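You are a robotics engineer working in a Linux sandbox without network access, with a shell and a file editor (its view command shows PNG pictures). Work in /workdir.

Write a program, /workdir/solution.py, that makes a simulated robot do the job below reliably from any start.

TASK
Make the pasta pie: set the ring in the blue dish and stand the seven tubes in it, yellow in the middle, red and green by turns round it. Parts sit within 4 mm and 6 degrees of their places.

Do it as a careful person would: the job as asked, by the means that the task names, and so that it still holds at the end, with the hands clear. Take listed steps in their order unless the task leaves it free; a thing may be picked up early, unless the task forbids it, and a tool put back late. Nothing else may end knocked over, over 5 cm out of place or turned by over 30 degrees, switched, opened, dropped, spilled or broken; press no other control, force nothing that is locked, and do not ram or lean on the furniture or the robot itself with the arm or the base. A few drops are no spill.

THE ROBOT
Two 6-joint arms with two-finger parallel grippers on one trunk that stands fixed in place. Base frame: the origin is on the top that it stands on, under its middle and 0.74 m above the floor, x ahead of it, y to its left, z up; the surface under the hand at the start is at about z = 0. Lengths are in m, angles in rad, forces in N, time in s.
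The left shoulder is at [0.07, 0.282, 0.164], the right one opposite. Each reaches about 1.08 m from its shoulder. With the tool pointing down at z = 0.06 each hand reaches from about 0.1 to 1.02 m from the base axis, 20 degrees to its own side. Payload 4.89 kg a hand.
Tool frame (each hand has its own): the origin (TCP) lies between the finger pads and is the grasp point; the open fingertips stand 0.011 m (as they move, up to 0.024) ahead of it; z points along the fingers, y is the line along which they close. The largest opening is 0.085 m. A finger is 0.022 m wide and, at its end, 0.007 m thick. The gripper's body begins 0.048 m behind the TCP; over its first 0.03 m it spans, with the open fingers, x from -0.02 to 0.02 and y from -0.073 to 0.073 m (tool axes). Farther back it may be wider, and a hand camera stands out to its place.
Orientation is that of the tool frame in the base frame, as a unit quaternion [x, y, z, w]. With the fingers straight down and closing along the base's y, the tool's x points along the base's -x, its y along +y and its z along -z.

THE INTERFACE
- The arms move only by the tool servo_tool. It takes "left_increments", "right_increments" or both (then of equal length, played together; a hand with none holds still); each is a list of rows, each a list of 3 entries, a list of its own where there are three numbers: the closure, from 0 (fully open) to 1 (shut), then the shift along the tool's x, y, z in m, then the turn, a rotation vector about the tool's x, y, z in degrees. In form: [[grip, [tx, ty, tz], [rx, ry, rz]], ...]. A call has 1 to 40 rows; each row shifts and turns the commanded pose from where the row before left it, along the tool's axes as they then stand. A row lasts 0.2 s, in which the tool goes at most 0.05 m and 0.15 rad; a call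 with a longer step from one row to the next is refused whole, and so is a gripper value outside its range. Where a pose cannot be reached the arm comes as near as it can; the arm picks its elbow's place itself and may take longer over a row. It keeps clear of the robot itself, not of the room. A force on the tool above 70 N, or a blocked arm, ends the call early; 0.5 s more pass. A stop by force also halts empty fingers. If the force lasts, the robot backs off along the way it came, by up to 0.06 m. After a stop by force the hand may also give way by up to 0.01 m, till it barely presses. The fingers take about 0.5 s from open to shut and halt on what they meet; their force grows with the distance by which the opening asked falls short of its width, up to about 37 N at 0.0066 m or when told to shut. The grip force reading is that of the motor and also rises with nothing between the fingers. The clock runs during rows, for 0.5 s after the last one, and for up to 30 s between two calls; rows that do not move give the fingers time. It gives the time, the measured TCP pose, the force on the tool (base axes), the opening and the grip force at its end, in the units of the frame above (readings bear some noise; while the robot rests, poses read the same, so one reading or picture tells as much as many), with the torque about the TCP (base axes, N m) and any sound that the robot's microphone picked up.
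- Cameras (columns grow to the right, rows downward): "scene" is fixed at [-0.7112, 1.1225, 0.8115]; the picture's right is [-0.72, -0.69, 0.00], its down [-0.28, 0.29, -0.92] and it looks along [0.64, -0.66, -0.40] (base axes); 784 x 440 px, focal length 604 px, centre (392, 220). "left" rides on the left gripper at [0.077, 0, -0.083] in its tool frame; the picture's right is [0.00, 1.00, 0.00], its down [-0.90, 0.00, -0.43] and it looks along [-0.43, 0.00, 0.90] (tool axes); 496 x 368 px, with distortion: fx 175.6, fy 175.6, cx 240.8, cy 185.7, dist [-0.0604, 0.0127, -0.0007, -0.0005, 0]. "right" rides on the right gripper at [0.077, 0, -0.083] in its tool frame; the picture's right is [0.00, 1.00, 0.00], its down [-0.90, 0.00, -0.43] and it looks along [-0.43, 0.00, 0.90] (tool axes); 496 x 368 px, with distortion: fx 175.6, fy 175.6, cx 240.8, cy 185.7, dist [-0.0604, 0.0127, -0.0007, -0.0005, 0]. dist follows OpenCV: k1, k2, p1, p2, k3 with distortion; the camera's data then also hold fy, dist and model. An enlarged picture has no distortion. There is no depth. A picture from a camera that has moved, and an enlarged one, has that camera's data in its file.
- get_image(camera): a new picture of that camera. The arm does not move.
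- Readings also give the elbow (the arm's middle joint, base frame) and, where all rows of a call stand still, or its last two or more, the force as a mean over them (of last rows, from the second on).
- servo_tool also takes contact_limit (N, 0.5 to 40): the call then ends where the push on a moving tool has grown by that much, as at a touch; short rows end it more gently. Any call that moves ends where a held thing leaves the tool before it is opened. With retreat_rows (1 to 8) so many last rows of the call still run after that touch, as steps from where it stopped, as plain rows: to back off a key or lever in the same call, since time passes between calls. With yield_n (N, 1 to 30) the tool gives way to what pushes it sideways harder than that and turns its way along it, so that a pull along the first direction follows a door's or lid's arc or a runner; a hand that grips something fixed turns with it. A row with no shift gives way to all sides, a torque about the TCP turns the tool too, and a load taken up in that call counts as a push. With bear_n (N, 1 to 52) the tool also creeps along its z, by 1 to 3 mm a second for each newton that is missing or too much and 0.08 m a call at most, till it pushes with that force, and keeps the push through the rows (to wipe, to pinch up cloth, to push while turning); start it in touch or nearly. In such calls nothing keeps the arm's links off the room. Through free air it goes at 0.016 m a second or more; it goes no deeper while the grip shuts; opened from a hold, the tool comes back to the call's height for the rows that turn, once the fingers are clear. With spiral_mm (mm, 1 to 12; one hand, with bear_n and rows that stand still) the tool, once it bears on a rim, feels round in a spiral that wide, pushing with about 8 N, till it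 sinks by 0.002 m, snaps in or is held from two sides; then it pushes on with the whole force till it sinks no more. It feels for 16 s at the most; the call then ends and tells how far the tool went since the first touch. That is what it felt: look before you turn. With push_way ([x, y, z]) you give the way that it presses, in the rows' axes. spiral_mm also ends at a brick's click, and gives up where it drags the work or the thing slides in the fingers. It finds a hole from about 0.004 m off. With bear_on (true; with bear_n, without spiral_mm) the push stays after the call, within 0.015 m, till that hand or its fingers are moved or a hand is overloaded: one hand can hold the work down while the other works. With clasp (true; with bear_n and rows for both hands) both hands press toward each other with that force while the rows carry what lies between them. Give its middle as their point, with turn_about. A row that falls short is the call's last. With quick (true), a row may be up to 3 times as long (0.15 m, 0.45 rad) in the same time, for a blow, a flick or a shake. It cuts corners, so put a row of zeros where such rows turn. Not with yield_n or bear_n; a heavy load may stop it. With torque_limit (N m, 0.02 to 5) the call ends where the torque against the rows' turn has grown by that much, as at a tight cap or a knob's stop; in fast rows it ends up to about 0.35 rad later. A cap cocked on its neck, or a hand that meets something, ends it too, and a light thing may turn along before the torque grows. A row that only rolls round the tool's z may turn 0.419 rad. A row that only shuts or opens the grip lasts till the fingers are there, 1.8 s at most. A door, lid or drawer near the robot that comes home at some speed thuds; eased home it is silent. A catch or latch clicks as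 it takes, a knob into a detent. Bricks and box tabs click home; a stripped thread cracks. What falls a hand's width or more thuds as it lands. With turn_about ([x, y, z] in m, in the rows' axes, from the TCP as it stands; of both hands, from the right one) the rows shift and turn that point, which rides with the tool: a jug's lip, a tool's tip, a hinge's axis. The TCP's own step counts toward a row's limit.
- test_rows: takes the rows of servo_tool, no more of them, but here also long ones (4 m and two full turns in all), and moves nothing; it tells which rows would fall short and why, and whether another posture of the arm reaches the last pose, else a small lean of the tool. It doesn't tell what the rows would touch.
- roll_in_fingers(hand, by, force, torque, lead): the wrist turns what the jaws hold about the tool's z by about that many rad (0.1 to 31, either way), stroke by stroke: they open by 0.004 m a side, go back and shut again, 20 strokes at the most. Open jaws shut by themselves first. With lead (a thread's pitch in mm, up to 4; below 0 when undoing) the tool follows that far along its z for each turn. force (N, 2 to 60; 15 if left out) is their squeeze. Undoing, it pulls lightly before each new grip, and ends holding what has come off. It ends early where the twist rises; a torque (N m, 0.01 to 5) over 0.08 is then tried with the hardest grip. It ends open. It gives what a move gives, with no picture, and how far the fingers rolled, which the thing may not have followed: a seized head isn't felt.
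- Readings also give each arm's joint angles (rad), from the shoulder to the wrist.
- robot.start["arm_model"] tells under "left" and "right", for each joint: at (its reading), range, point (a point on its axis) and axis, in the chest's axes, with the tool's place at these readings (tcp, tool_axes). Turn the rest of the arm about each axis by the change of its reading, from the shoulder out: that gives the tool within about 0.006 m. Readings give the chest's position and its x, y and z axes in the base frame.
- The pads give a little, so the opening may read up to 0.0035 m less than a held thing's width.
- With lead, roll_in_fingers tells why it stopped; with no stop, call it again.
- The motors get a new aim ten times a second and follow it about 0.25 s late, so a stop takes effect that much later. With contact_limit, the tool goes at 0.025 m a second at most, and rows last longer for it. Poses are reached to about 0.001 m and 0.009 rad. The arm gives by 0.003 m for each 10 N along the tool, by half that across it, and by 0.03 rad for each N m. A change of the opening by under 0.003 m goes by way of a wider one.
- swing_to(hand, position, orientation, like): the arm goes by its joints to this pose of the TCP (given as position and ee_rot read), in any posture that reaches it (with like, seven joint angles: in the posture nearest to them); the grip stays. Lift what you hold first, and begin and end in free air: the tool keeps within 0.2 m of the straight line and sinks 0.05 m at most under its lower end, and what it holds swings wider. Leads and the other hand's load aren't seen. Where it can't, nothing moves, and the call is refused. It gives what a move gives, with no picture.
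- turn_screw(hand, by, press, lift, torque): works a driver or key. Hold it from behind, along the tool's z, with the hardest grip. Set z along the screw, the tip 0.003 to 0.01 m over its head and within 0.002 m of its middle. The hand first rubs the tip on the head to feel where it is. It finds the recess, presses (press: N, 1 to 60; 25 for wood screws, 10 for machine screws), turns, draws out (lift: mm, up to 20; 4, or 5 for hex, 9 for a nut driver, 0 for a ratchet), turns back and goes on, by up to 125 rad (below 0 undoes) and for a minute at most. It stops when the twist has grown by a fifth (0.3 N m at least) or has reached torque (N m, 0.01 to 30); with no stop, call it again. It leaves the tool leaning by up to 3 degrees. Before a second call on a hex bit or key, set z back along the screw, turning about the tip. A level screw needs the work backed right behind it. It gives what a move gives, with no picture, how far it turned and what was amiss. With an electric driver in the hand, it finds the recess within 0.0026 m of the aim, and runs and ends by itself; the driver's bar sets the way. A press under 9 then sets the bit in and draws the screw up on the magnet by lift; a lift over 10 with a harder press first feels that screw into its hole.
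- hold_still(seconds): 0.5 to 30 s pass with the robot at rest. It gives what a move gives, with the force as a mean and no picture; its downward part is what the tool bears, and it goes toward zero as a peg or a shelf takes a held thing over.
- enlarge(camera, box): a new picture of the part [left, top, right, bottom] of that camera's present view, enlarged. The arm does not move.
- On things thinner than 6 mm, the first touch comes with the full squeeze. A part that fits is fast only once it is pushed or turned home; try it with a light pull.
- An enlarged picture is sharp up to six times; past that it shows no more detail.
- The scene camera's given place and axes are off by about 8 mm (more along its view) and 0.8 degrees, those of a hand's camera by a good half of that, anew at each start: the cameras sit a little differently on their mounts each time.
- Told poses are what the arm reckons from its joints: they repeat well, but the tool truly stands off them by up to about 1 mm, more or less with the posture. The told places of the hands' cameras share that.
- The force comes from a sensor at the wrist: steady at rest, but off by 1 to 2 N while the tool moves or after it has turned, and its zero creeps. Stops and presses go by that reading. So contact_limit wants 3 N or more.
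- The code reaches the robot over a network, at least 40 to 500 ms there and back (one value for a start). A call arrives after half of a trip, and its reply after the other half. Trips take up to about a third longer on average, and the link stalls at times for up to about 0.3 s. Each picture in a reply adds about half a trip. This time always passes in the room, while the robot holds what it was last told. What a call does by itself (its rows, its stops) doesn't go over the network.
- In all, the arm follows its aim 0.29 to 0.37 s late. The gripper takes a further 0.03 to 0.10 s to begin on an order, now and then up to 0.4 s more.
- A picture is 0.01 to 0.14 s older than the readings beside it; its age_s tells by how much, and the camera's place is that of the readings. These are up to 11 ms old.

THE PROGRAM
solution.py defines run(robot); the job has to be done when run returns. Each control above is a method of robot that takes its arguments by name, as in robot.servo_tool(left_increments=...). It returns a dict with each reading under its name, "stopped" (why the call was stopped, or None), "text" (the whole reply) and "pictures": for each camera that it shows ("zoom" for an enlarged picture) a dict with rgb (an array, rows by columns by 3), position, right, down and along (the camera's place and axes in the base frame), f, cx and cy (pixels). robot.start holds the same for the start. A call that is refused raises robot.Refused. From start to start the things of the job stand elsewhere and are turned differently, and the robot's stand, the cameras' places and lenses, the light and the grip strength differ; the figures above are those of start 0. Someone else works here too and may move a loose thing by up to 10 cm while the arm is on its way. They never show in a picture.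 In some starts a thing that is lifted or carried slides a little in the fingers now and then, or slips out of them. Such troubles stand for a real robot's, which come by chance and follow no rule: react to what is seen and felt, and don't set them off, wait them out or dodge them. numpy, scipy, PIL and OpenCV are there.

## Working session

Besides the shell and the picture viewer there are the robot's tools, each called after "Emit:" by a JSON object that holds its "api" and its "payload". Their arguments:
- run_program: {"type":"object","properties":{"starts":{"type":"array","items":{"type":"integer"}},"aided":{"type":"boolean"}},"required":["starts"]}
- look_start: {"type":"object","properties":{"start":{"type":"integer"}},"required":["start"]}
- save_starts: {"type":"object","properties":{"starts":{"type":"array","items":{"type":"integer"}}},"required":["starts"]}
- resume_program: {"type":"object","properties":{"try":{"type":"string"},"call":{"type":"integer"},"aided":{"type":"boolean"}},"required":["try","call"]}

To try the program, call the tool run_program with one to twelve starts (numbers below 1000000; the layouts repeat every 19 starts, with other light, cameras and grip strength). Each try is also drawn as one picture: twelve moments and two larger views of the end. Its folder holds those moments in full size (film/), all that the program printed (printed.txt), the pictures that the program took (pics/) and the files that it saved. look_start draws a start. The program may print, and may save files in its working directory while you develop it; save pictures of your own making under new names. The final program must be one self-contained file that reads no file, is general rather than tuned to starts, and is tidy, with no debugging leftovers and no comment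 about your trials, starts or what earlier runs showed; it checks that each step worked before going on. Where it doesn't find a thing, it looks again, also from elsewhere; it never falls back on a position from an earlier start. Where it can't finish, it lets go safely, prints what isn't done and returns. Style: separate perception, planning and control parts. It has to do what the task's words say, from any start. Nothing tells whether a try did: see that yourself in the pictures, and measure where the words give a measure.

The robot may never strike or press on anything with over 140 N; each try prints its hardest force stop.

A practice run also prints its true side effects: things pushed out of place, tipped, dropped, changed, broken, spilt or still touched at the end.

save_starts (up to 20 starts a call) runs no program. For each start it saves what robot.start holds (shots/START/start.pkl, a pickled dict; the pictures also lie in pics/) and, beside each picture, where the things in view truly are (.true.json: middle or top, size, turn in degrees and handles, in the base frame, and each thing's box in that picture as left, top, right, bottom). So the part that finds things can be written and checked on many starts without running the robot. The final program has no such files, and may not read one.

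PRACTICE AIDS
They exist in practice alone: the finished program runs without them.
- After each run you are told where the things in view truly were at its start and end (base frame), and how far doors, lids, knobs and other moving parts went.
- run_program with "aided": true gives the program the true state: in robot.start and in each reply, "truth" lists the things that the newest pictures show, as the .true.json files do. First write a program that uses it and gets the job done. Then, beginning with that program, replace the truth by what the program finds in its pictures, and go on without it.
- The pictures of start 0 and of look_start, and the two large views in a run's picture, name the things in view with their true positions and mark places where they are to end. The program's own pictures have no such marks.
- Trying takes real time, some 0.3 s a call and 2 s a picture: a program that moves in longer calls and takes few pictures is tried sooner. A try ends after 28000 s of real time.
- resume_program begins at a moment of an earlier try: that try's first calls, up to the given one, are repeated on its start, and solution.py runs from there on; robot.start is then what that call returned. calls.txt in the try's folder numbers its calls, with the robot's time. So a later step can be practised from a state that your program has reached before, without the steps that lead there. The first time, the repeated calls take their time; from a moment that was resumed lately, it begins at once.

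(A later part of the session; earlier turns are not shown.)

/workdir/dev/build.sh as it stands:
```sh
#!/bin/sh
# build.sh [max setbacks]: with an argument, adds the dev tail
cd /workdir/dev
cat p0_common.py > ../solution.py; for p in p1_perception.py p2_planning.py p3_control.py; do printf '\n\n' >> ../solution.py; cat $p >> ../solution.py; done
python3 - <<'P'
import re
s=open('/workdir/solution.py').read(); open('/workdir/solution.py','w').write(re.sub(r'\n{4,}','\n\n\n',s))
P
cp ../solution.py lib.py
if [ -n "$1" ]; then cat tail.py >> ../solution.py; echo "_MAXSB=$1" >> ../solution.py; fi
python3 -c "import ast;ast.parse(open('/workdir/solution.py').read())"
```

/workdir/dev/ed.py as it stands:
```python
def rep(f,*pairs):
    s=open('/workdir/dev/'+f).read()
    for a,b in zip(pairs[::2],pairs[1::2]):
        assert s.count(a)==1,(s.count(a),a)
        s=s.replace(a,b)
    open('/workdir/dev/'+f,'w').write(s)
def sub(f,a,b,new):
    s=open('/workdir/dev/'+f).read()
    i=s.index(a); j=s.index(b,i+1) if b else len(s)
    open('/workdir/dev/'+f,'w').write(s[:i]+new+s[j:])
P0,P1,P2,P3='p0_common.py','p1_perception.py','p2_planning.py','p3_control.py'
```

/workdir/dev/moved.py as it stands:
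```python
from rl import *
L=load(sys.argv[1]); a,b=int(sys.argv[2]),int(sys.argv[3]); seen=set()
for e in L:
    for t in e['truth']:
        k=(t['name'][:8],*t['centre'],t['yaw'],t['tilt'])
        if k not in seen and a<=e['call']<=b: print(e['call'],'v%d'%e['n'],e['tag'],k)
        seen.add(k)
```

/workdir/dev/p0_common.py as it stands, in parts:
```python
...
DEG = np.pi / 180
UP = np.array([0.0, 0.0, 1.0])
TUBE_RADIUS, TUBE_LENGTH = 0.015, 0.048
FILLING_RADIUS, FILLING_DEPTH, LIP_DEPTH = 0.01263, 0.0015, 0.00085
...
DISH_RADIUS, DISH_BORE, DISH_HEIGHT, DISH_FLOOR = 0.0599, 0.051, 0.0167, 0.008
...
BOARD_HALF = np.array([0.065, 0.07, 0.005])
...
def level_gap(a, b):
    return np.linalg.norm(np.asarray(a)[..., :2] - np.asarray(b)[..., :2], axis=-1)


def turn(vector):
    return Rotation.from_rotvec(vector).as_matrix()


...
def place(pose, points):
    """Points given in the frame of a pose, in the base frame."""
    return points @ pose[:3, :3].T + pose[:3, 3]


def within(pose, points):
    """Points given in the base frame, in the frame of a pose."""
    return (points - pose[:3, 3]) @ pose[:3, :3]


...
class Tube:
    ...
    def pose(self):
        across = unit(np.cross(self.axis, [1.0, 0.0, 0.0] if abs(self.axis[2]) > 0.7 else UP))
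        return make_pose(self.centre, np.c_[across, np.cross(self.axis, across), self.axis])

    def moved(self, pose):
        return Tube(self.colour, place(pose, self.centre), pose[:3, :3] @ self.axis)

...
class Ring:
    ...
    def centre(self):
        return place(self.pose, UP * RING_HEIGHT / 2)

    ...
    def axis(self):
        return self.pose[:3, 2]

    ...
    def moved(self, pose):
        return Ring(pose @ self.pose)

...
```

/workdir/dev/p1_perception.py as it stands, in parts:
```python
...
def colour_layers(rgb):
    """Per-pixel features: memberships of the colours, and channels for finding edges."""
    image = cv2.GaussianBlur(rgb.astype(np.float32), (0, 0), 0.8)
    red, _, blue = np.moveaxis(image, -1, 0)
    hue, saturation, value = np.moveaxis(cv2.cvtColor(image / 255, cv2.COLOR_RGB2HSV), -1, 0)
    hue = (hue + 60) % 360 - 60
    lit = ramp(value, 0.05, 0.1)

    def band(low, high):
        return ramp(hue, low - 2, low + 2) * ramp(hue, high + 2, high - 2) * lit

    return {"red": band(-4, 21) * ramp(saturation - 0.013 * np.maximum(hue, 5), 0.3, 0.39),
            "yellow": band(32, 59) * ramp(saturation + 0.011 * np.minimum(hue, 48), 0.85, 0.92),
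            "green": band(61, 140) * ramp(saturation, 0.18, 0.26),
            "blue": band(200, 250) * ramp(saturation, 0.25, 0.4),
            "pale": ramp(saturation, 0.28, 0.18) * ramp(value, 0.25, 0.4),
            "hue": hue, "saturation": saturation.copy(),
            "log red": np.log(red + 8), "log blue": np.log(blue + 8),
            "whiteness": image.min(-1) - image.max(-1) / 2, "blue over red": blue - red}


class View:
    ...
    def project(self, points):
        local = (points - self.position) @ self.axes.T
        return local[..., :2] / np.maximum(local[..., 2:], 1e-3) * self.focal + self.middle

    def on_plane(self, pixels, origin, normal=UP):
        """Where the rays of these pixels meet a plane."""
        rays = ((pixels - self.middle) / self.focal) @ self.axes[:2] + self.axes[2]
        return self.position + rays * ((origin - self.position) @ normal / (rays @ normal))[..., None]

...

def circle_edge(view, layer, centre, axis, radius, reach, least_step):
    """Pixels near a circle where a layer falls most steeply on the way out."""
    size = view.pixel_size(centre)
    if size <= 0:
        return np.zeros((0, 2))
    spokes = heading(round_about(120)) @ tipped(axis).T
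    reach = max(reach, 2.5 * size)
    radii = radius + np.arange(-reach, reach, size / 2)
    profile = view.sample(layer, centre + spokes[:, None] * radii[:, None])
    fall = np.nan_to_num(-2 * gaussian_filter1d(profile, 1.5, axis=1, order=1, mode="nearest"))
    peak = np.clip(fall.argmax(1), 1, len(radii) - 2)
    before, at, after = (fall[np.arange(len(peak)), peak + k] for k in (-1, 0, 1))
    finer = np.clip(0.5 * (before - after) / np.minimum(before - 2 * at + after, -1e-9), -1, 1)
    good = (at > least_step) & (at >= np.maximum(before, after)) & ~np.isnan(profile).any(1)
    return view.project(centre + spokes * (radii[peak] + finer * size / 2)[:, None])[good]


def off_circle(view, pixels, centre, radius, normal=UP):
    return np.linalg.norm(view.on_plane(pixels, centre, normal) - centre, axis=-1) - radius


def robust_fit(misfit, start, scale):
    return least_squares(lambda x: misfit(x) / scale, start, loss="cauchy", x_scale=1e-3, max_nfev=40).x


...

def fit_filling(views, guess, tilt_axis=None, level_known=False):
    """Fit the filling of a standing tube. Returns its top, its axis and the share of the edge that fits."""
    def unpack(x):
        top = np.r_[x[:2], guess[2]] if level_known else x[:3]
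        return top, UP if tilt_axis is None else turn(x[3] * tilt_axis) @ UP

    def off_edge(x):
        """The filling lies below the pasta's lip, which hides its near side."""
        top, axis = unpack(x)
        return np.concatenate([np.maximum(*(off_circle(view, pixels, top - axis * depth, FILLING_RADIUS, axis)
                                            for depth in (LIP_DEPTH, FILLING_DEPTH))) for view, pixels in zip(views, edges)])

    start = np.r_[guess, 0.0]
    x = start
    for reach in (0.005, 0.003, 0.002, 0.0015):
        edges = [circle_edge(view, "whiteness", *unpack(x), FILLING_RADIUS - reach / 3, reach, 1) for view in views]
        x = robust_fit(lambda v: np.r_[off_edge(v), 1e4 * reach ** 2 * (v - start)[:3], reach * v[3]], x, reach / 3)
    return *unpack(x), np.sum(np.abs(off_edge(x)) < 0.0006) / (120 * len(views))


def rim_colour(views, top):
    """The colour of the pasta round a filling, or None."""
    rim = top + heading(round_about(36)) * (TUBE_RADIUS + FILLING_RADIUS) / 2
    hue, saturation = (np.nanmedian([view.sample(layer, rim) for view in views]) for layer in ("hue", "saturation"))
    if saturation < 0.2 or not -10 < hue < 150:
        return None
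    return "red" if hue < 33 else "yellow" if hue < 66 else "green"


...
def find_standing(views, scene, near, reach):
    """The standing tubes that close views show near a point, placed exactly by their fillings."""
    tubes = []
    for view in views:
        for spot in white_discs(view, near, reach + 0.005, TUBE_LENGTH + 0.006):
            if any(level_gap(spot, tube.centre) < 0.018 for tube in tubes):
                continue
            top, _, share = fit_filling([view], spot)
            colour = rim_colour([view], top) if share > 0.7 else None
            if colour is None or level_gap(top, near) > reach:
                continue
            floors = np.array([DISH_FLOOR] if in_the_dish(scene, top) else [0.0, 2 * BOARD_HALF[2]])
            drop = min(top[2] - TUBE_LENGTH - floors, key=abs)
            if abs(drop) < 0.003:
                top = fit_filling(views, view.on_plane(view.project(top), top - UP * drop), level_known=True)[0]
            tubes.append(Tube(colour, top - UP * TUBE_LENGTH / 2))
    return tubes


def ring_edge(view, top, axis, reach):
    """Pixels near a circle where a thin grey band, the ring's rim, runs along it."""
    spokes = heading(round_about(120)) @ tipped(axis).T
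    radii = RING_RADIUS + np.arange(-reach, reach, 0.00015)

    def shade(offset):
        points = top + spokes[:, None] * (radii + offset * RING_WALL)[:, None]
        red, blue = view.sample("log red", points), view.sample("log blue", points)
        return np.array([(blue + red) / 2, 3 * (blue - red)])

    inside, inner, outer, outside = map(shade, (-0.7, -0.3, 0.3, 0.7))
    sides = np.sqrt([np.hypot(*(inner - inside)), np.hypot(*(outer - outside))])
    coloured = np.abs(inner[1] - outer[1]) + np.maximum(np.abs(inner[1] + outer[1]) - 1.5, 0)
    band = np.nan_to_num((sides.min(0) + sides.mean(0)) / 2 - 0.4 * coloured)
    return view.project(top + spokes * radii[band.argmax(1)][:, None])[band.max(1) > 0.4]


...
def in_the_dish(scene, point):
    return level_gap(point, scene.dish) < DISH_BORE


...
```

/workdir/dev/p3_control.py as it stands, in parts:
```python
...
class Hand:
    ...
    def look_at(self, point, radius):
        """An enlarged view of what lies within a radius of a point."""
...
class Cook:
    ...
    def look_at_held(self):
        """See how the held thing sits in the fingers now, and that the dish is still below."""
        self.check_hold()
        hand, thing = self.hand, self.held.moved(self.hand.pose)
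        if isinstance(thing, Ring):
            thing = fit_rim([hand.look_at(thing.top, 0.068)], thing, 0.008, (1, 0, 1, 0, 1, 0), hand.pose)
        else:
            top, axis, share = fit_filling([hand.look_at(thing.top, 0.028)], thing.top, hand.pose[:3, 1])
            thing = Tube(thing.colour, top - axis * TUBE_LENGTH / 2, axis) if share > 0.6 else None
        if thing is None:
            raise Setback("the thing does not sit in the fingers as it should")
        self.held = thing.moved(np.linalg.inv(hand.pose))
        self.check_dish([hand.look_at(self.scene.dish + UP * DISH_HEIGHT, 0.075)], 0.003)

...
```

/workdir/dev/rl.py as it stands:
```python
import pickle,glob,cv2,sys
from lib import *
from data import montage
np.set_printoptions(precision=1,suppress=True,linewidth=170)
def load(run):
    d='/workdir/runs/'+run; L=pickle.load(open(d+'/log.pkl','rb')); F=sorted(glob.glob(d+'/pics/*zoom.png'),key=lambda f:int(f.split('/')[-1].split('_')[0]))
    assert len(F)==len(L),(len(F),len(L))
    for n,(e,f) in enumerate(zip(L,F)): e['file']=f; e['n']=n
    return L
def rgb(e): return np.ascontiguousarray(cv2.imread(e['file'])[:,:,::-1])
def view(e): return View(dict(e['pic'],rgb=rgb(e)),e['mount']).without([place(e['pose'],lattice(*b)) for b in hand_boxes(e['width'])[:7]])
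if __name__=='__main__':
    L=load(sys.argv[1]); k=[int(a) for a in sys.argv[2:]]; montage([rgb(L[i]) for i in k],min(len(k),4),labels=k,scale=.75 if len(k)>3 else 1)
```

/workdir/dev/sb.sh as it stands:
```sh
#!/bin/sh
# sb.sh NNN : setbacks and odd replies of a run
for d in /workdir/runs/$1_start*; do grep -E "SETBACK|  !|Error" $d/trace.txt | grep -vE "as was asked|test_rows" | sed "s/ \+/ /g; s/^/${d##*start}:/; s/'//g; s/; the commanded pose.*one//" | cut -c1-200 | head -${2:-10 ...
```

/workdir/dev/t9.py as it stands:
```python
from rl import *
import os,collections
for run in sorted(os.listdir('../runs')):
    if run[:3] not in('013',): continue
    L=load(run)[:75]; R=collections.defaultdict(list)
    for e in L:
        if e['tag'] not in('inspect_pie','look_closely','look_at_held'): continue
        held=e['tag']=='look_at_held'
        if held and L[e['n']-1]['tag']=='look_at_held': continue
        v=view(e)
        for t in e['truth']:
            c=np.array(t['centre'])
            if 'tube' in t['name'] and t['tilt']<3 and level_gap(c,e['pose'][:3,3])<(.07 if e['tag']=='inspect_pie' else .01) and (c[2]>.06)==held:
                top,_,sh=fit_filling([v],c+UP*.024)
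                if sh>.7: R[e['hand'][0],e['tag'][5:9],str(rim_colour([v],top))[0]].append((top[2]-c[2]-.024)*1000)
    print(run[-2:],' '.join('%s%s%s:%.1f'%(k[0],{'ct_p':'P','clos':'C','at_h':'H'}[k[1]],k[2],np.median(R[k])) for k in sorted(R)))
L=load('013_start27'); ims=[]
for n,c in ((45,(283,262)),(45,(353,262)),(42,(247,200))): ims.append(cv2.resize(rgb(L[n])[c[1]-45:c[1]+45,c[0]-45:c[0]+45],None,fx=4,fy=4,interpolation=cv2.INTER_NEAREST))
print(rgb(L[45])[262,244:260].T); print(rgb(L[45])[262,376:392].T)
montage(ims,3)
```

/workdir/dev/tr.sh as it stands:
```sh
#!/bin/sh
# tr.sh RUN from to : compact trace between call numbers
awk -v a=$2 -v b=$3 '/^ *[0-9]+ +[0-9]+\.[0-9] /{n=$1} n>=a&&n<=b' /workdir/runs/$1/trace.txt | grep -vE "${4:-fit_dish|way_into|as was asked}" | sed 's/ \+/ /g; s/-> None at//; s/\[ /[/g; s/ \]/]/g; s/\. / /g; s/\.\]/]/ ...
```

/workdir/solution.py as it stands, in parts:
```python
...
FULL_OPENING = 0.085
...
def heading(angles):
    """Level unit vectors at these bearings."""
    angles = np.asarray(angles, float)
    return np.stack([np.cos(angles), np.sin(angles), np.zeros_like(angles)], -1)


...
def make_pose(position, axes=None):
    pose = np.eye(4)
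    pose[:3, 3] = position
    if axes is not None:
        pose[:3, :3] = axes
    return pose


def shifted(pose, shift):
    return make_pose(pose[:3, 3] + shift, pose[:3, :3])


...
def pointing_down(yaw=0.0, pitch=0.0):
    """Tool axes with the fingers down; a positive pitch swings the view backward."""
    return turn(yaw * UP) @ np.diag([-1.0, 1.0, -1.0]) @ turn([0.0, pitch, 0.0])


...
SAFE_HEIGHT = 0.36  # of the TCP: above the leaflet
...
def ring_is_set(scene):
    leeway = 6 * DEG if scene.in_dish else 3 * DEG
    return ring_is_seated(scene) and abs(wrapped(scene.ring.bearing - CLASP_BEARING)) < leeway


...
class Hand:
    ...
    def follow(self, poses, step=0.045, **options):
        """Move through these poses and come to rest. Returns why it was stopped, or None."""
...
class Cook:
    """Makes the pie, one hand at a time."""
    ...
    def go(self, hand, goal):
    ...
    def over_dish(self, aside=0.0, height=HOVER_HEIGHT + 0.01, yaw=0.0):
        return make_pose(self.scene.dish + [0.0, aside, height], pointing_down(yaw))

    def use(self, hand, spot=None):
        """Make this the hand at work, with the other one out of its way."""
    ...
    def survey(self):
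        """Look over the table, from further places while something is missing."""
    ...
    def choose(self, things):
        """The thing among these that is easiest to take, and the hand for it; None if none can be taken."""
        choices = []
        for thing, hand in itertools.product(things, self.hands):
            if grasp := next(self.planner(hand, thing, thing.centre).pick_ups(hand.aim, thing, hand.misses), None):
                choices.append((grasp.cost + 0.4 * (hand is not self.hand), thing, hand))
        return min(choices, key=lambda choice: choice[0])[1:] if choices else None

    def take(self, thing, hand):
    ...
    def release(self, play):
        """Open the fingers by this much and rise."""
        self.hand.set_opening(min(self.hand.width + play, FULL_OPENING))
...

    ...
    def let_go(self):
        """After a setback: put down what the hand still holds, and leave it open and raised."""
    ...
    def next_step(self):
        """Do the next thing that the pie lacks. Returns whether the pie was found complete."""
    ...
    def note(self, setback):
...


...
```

View /workdir/dev/a.png

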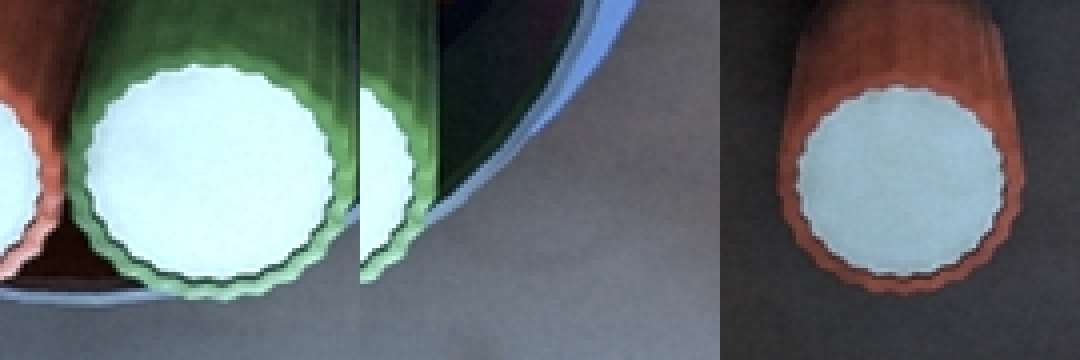

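```bash
cd /workdir/dev; cat > e5.py <<'E'
from ed import *
rep(P1,'''"whiteness": image.min(-1) - image.max(-1) / 2, "blue over red": blue - red}''','''"whiteness": blue.copy(), "blue over red": blue - red}''',
'''def circle_edge(view, layer, centre, axis, radius, reach, least_step):
    """Pixels near a circle where a layer falls most steeply on the way out."""''',
'''def circle_edge(view, layer, centre, axis, radius, reach, least_step, first=False):
    """Pixels near a circle where a layer falls most steeply on the way out; with `first`, to a new low."""''',
'''    fall = np.nan_to_num(-2 * gaussian''','''    if first:
        profile = np.minimum.accumulate(profile, axis=1)
    fall = np.nan_to_num(-2 * gaussian''',
'''FILLING_RADIUS - reach / 3, reach, 1) for view in views]''','''FILLING_RADIUS - reach / 3, reach, 2, first=True)
                 for view in views]''')
E
python3 e5.py; ./build.sh; sed -i '/^L=load(.013_start27/,$d' t9.py; OMP_NUM_THREADS=1 python3 t9.py
cat > t10.py <<'E'
from rl import *
import os
for run in sorted(os.listdir('../runs')):
    if run[:3] not in sys.argv[1:]: continue
    L=load(run)[:130]; out=[]
    for e in L:
        if e['tag']!='look_at_held' or L[e['n']-1]['tag']=='look_at_held' or e['width']<.02: continue
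        t=[t for t in e['truth'] if 'tube' in t['name'] and t['centre'][2]>.07]
        if not t: continue
        c=within(e['pose'],np.array(t[0]['centre'])); g=place(e['pose'],np.array([0,0,.0126]))
        top,ax,sh=fit_filling([view(e)],g,e['pose'][:3,1]); h=Tube('r',top-ax*.024,ax).moved(np.linalg.inv(e['pose']))
        out.append([*(h.centre-c)*1000,h.centre[1]*1000,h.axis[0]/DEG,t[0]['tilt'],sh*100,c[2]*1000])
        if abs(out[-1][2])>1.6 or abs(abs(out[-1][4])-out[-1][5])>1.2 or c[2]>.039: print('   ',e['n'],np.array(out[-1]))
    out=np.array(out); print(run,len(out),np.median(out,0),out.std(0))
E
OMP_NUM_THREADS=1 python3 t10.py 013
```

```text
19 lHg:-0.1 lHr:-0.1 lCg:-0.6 lCr:-0.7 lPg:-0.5 lPr:-0.3 lPy:-1.1 rHg:-0.0 rHy:-0.1 rCg:-0.3 rCy:-1.0 rPg:-0.4 rPr:-0.3 rPy:-1.0
22 lHg:0.0 lHr:-0.2 lCg:-0.4 lCr:-0.3 lPg:-0.5 lPr:-0.3 lPy:13.8 rHr:-0.2 rHy:-0.2 rCr:-0.3 rCy:-0.8 rPg:-0.3 rPr:-0.2 rPy:-0.8
23 lHg:0.5 lHr:-0.1 lCg:-0.2 lCr:-0.2 lPg:-0.4 lPr:-0.2 rHy:0.6 rCy:-1.5 rPg:-0.8 rPr:-0.6 rPy:-1.2
24 rHg:0.1 rHr:0.3 rCg:-0.4 rCr:-0.0 rPg:0.1 rPr:0.1
26 lHg:0.0 lHr:0.1 lHy:0.6 lCg:-0.2 lCr:0.3 lCy:-1.6 lPg:0.1 lPr:0.3 lPy:16.2 rCg:-0.8
27 lHg:-0.2 lCg:-0.1 lPg:-0.5 rHr:0.2 rCr:0.1 rPg:-0.5 rPr:-0.4
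31 lHr:0.5 lCr:0.7 lPg:0.1 lPr:0.5 rHg:0.2 rHr:-0.8 rHy:0.2 rCg:-0.1 rCr:0.2 rCy:-1.3 rPg:-0.3 rPr:-0.0
33 lHg:0.4 lHr:0.6 lCg:-0.2 lCr:0.4 lPg:-0.2 lPr:0.1 rHg:-0.2 rHr:0.7 rCg:0.1 rCr:0.3 rPg:0.1 rPr:0.3
    41 [ 0.8  0.  -1.8  0.2 -1.1  0.  83.3 37.4]
013_start19 7 [-0.6  0.2  0.   0.4  0.1  0.  88.3 36.7] [0.6 0.4 0.7 0.3 0.4 0.5 2.8 0.5]
013_start22 7 [-0.2 -0.1  0.2  0.1  0.1  0.  87.5 36.8] [0.4 0.4 0.2 0.2 0.2 0.  1.7 0.6]
    70 [ -0.5  -0.6   0.1  -0.3   0.3 180.   88.3  36.8]
    78 [ -0.6  -0.1   0.3  -0.5   0.  180.   87.5  36.6]
013_start23 7 [-0.5  0.2 -0.1 -0.4  0.1  0.  87.5 36.8] [ 0.6  0.4  0.3  0.1  0.2 81.3  1.3  0.5]
    54 [ 2.2 -0.4 -2.  -1.  -1.2  0.  82.5 37.6]
    94 [ 2.1 -0.6 -2.8 -0.5 -2.3  0.  75.8 36.9]
013_start24 9 [ 1.  -0.8 -1.  -0.8 -0.9  0.  86.7 36.9] [1.  0.3 0.9 0.3 0.7 0.3 3.8 0.8]
    84 [ -0.1  -0.1  -0.4  -0.3  -0.  180.   89.2  37.1]
013_start26 7 [ 0.  -0.  -0.1  0.1 -0.1  0.  86.7 36.9] [ 0.5  0.3  0.6  0.2  0.4 62.9  2.9  0.5]
    43 [ 1.  -0.7 -1.1 -0.6 -0.7  0.  91.7 42.2]
    57 [  0.6  -0.6  -0.4   0.   -0.4   0.  100.   39.8]
    71 [ 0.4 -0.3 -1.  -0.4 -0.7  0.  93.3 40.2]
    92 [ 0.1 -0.6 -0.4  0.  -0.4  0.  87.5 39.9]
    99 [ 0.3 -0.5 -0.4 -0.3 -0.3  0.  93.3 40.3]
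    106 [ 0.8 -0.8 -0.5 -0.6 -0.3  1.  91.7 39.7]
    113 [  0.8  -0.3  -0.9  -0.1  -0.6   0.  100.   42. ]
    120 [  0.2  -0.3  -0.5  -0.   -0.3   0.  100.   39.8]
013_start27 14 [ 0.2 -0.4 -0.4 -0.2 -0.4  0.  91.7 39.7] [0.4 0.3 0.3 0.2 0.2 0.3 4.3 1.9]
    87 [ -0.3  -0.4  -0.   -0.1  -0.  180.   90.8  37.2]
013_start31 7 [-0.4  1.4 -0.1  0.6 -0.1  0.  88.3 37.3] [ 0.3  0.9  0.3  0.5  0.1 63.   1.4  0.3]
    61 [ 0.8  0.2 -1.7  0.  -1.   1.  85.  36.6]
    85 [-0.2  0.5 -0.9 -0.  -0.3  1.  94.2 43.2]
    108 [ 0.1 -0.2 -0.6 -0.3 -0.2  0.  99.2 41.7]
013_start33 6 [-0.   0.1 -0.8 -0.2 -0.3  0.  86.7 37.3] [0.4 0.3 0.5 0.2 0.3 0.5 6.2 2.7]
```

```bash
cd /workdir/dev; python3 - <<'E'
from ed import *
rep(P1,'"whiteness": blue.copy()','"whiteness": blue - (red + green) / 4','red, _, blue = np.moveaxis','red, green, blue = np.moveaxis')
E
./build.sh; OMP_NUM_THREADS=1 python3 t9.py; sed -i 's/ or c\[2\]>.039//; s/out\[-1\]\[5\])>1.2/out[-1][5]%180)>1.2/' t10.py; OMP_NUM_THREADS=1 python3 t10.py 013; python3 rl.py 013_start24 54 94 61
```

```text
19 lHg:-0.1 lHr:-0.1 lCg:-0.5 lCr:-0.4 lPg:-0.4 lPr:-0.1 lPy:-0.8 rHg:0.0 rHy:-0.2 rCg:-0.1 rCy:-0.9 rPg:-0.3 rPr:-0.2 rPy:-0.7
22 lHg:0.0 lHr:-0.2 lCg:-0.3 lCr:-0.1 lPg:-0.3 lPr:-0.1 lPy:-0.9 rHr:-0.1 rHy:-0.1 rCr:-0.1 rCy:-0.6 rPg:-0.3 rPr:-0.1 rPy:-0.7
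23 lHg:0.5 lHr:-0.1 lCg:-0.0 lCr:0.1 lPg:-0.3 lPr:-0.1 rHy:0.5 rCy:-1.0 rPg:-0.7 rPr:-0.4 rPy:-1.0
24 rHg:0.1 rHr:0.3 rCg:-0.1 rCr:0.3 rPg:0.3 rPr:0.4
26 lHg:0.1 lHr:0.1 lHy:0.3 lCg:-0.0 lCr:0.5 lCy:-0.8 lPg:0.3 lPr:0.6 lPy:-0.3 rCg:-0.6
27 lHg:-0.2 lCg:0.0 lPg:-0.4 rHr:0.2 rCr:0.3 rPg:-0.3 rPr:-0.3
31 lHr:0.5 lCr:1.0 lPg:0.4 lPr:0.9 rHg:0.2 rHr:-0.8 rHy:0.2 rCg:0.2 rCr:0.5 rCy:-0.8 rPg:-0.1 rPr:0.2
33 lHg:0.5 lHr:0.5 lCg:-0.0 lCr:0.6 lPg:-0.1 lPr:0.3 rHg:-0.1 rHr:0.7 rCg:0.2 rCr:0.5 rPg:0.3 rPr:0.5
013_start19 7 [-0.8  0.2  0.1  0.4  0.1  0.  90.  36.7] [0.2 0.4 0.3 0.3 0.1 0.5 2.2 0.5]
013_start22 7 [-0.4 -0.1  0.2  0.1  0.2  0.  87.5 36.8] [0.4 0.4 0.1 0.2 0.2 0.  1.7 0.6]
013_start23 7 [-0.5  0.2 -0.1 -0.4  0.2  0.  87.5 36.8] [ 0.6  0.4  0.3  0.1  0.1 81.3  1.3  0.5]
    54 [ 1.8 -0.4 -1.7 -1.  -0.8  0.  82.5 37.6]
    94 [ 2.1 -0.6 -2.8 -0.5 -2.3  0.  75.8 36.9]
013_start24 9 [ 0.8 -0.8 -0.5 -0.8 -0.6  0.  87.5 36.9] [1.  0.3 0.8 0.3 0.7 0.3 3.9 0.8]
013_start26 7 [-0.2 -0.   0.1  0.1 -0.   0.  86.7 36.9] [ 0.2  0.3  0.3  0.2  0.2 62.9  1.9  0.5]
013_start27 14 [ 0.1 -0.4 -0.3 -0.2 -0.3  0.  91.7 39.7] [0.3 0.3 0.3 0.2 0.2 0.3 4.4 1.9]
013_start31 7 [-0.5  1.4 -0.1  0.6 -0.   0.  88.3 37.3] [ 0.2  0.9  0.3  0.5  0.1 63.   1.4  0.3]
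013_start33 6 [-0.1  0.1 -0.8 -0.2 -0.3  0.  87.1 37.3] [0.2 0.3 0.4 0.2 0.2 0.5 6.3 2.7]
```

View /workdir/dev/a.png

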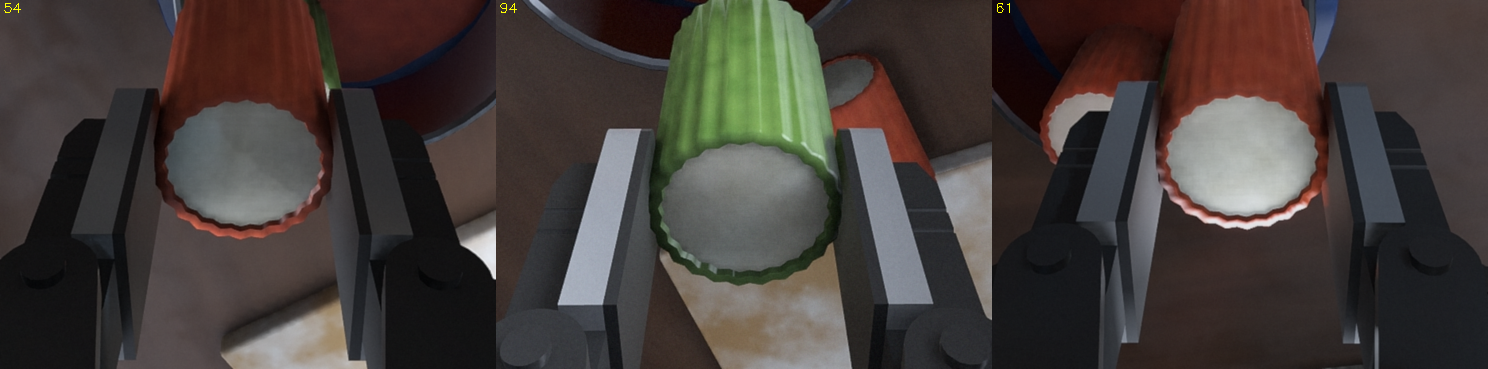

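```bash
cd /workdir/dev; python3 - <<'E'
from ed import *
sub(P1,'def fit_filling(','def rim_colour','''def fit_filling(views, guess, shifts=np.eye(3), turns=np.zeros((0, 3))):
    """Shift and turn a guess of a tube, along and about these axes, until its filling fits the views.

    Returns the tube and the share of the filling's edge that fits.
    """
    def unpack(x):
        return guess.top + x[:len(shifts)] @ shifts, turn(x[len(shifts):] @ turns) @ guess.axis

    def off_edge(x):
        """The filling lies below the pasta's lip, which hides its near side."""
        top, axis = unpack(x)
        return np.concatenate([np.maximum(*(off_circle(view, pixels, top - axis * depth, FILLING_RADIUS, axis)
                                            for depth in (LIP_DEPTH, FILLING_DEPTH)))
                               for view, pixels in zip(views, edges)])

    x = np.zeros(len(shifts) + len(turns))
    for reach in (0.005, 0.003, 0.002, 0.0015):
        edges = [circle_edge(view, "whiteness", *unpack(x), FILLING_RADIUS - reach / 3, reach, 1, first=True)
                 for view in views]
        hold = np.repeat([1e4 * reach ** 2, reach], [len(shifts), len(turns)])
        x = robust_fit(lambda v: np.r_[off_edge(v), hold * v], x, reach / 3)
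    top, axis = unpack(x)
    share = np.sum(np.abs(off_edge(x)) < 0.0006) / (120 * len(views))
    return Tube(guess.colour, top - axis * TUBE_LENGTH / 2, axis), share


def fit_held_tube(view, guess, tool):
    """A tube between the fingers, where it may have slid or, more rarely, swung; None if it is not seen."""
    slid, share = fit_filling([view], guess)
    swung, swung_share = fit_filling([view], slid, turns=tool[None, :3, 1])
    if swung_share > share + 0.03:
        slid, share = swung, swung_share
    return slid if share > 0.6 else None


''')
sub(P1,'            top, _, share = fit_filling([view], spot)','def ring_edge','''            tube, share = fit_filling([view], Tube("", spot - UP * TUBE_LENGTH / 2))
            tube.colour = rim_colour([view], tube.top) if share > 0.7 else None
            if tube.colour is None or level_gap(tube.top, near) > reach:
                continue
            floors = np.array([DISH_FLOOR] if in_the_dish(scene, tube.top) else [0.0, 2 * BOARD_HALF[2]])
            drop = min(tube.top[2] - TUBE_LENGTH - floors, key=abs)
            if abs(drop) < 0.004:
                tube.centre += view.on_plane(view.project(tube.top), tube.top - UP * drop) - tube.top
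                tube, _ = fit_filling(views, tube, np.eye(3)[:2])
            tubes.append(tube)
    return tubes


''')
rep(P3,'''            top, axis, share = fit_filling([hand.look_at(thing.top, 0.028)], thing.top, hand.pose[:3, 1])
            thing = Tube(thing.colour, top - axis * TUBE_LENGTH / 2, axis) if share > 0.6 else None
''','''            thing = fit_held_tube(hand.look_at(thing.top, 0.028), thing, hand.pose)
''')
rep('t10.py',"top,ax,sh=fit_filling([view(e)],g,e['pose'][:3,1]); h=Tube('r',top-ax*.024,ax).moved","g=Tube('r',UP*.0366,-UP).moved(e['pose']); sh=fit_filling([view(e)],g)[1]; h=fit_held_tube(view(e),g,e['pose']).moved")
E
./build.sh; OMP_NUM_THREADS=1 python3 t10.py 013 010 009 2>&1 | grep -v -i warn | grep -v " 0 nan" | grep "^0\|^  *[0-9]"
```

```text
010_start21 7 [-0.5  0.4 -0.3  0.2 -0.   0.  89.2 37.2] [ 0.4  0.1  0.2  0.2  0.  62.9  3.   0.7]
010_start29 7 [-0.4 -0.1 -0.1  0.  -0.   0.  87.5 36.6] [ 0.8  0.4  0.2  0.2  0.  62.9  2.4  0.4]
010_start31 6 [-0.3  0.2  0.1  0.1  0.   0.  90.  36.6] [0.7 1.  0.2 0.4 0.  0.4 1.3 0.4]
010_start33 4 [-0.5 -0.3  0.  -0.1 -0.   0.  86.7 37.4] [0.3 0.4 0.5 0.1 0.  0.4 5.8 1.8]
013_start19 7 [-0.6  0.2  0.   0.4 -0.   0.  90.  36.7] [0.2 0.4 0.3 0.3 0.  0.5 2.2 0.5]
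013_start22 7 [-0.3 -0.1  0.1  0.1 -0.   0.  87.5 36.8] [0.4 0.3 0.2 0.2 0.  0.  1.6 0.6]
013_start23 7 [-0.1  0.3 -0.4 -0.5  0.   0.  87.5 36.8] [ 0.6  0.4  0.4  0.1  0.  81.3  1.3  0.5]
013_start24 9 [-0.3 -0.8 -0.3 -0.8  0.   0.  87.5 36.9] [0.6 0.3 0.3 0.3 0.  0.3 4.  0.8]
013_start26 7 [-0.1 -0.1 -0.1  0.2 -0.   0.  86.7 36.9] [ 0.2  0.3  0.4  0.2  0.  62.9  2.1  0.5]
013_start27 14 [-0.1 -0.5 -0.2 -0.2 -0.   0.  91.7 39.7] [0.3 0.3 0.2 0.2 0.  0.3 4.3 1.9]
013_start31 7 [-0.5  1.5 -0.2  0.6 -0.   0.  88.3 37.3] [ 0.3  0.9  0.4  0.5  0.  63.   1.4  0.3]
013_start33 6 [-0.5  0.1 -0.5 -0.1  0.   0.  88.3 37.3] [0.2 0.4 0.3 0.2 0.  0.5 6.4 2.7]
```

```bash
cd /workdir/dev; cat > drop_tail.py <<'E'
_rng=np.random.default_rng()
def _make(self):
    for hand in self.hands: hand.follow([shifted(hand.aim, UP * max(SAFE_HEIGHT - hand.aim[2, 3], 0.0))])
    k=_rng.integers(0,5); sc=self.scene
    while not (sc.dish is not None and ring_is_set(sc) and self.pie_seen_by is None and len(sc.loose)<=7-k):
        try: self.next_step()
        except self.setbacks as e: self.note(e); self.let_go()
    for i in range(3):
        try:
            ch=self.choose([t for t in sc.loose if t.upright and (t.colour=='red' or i==1)]) or self.choose([t for t in sc.loose if t.upright])
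            if not ch: break
            self.take(*ch); h=self.hand; self.use(h)
            off=heading(_rng.uniform(0,7))*_rng.uniform(.015,.045)
            self.go(h,make_pose(sc.dish+off+UP*.135,pointing_down(_rng.uniform(-1,1),_rng.uniform(-.25,.25))))
            self.release(.02); h.opening=FULL_OPENING
            for dx,dy,yaw in ((0,.03,0),(0,-.03,0),(0,0,100),(0,0,-100),(.05,0,0)):
                with suppress(Setback):
                    self.go(h,shifted(self.over_dish(dy,yaw=yaw*DEG),[dx,0,0])); h.look_at(sc.dish+UP*.035,.07)
        except self.setbacks as e: self.note(e); self.let_go(); self.survey()
Cook.make_pie=_make; Cook._make=_make
E
./build.sh 8; cat drop_tail.py >> ../solution.py
```

```text
(no output)
```

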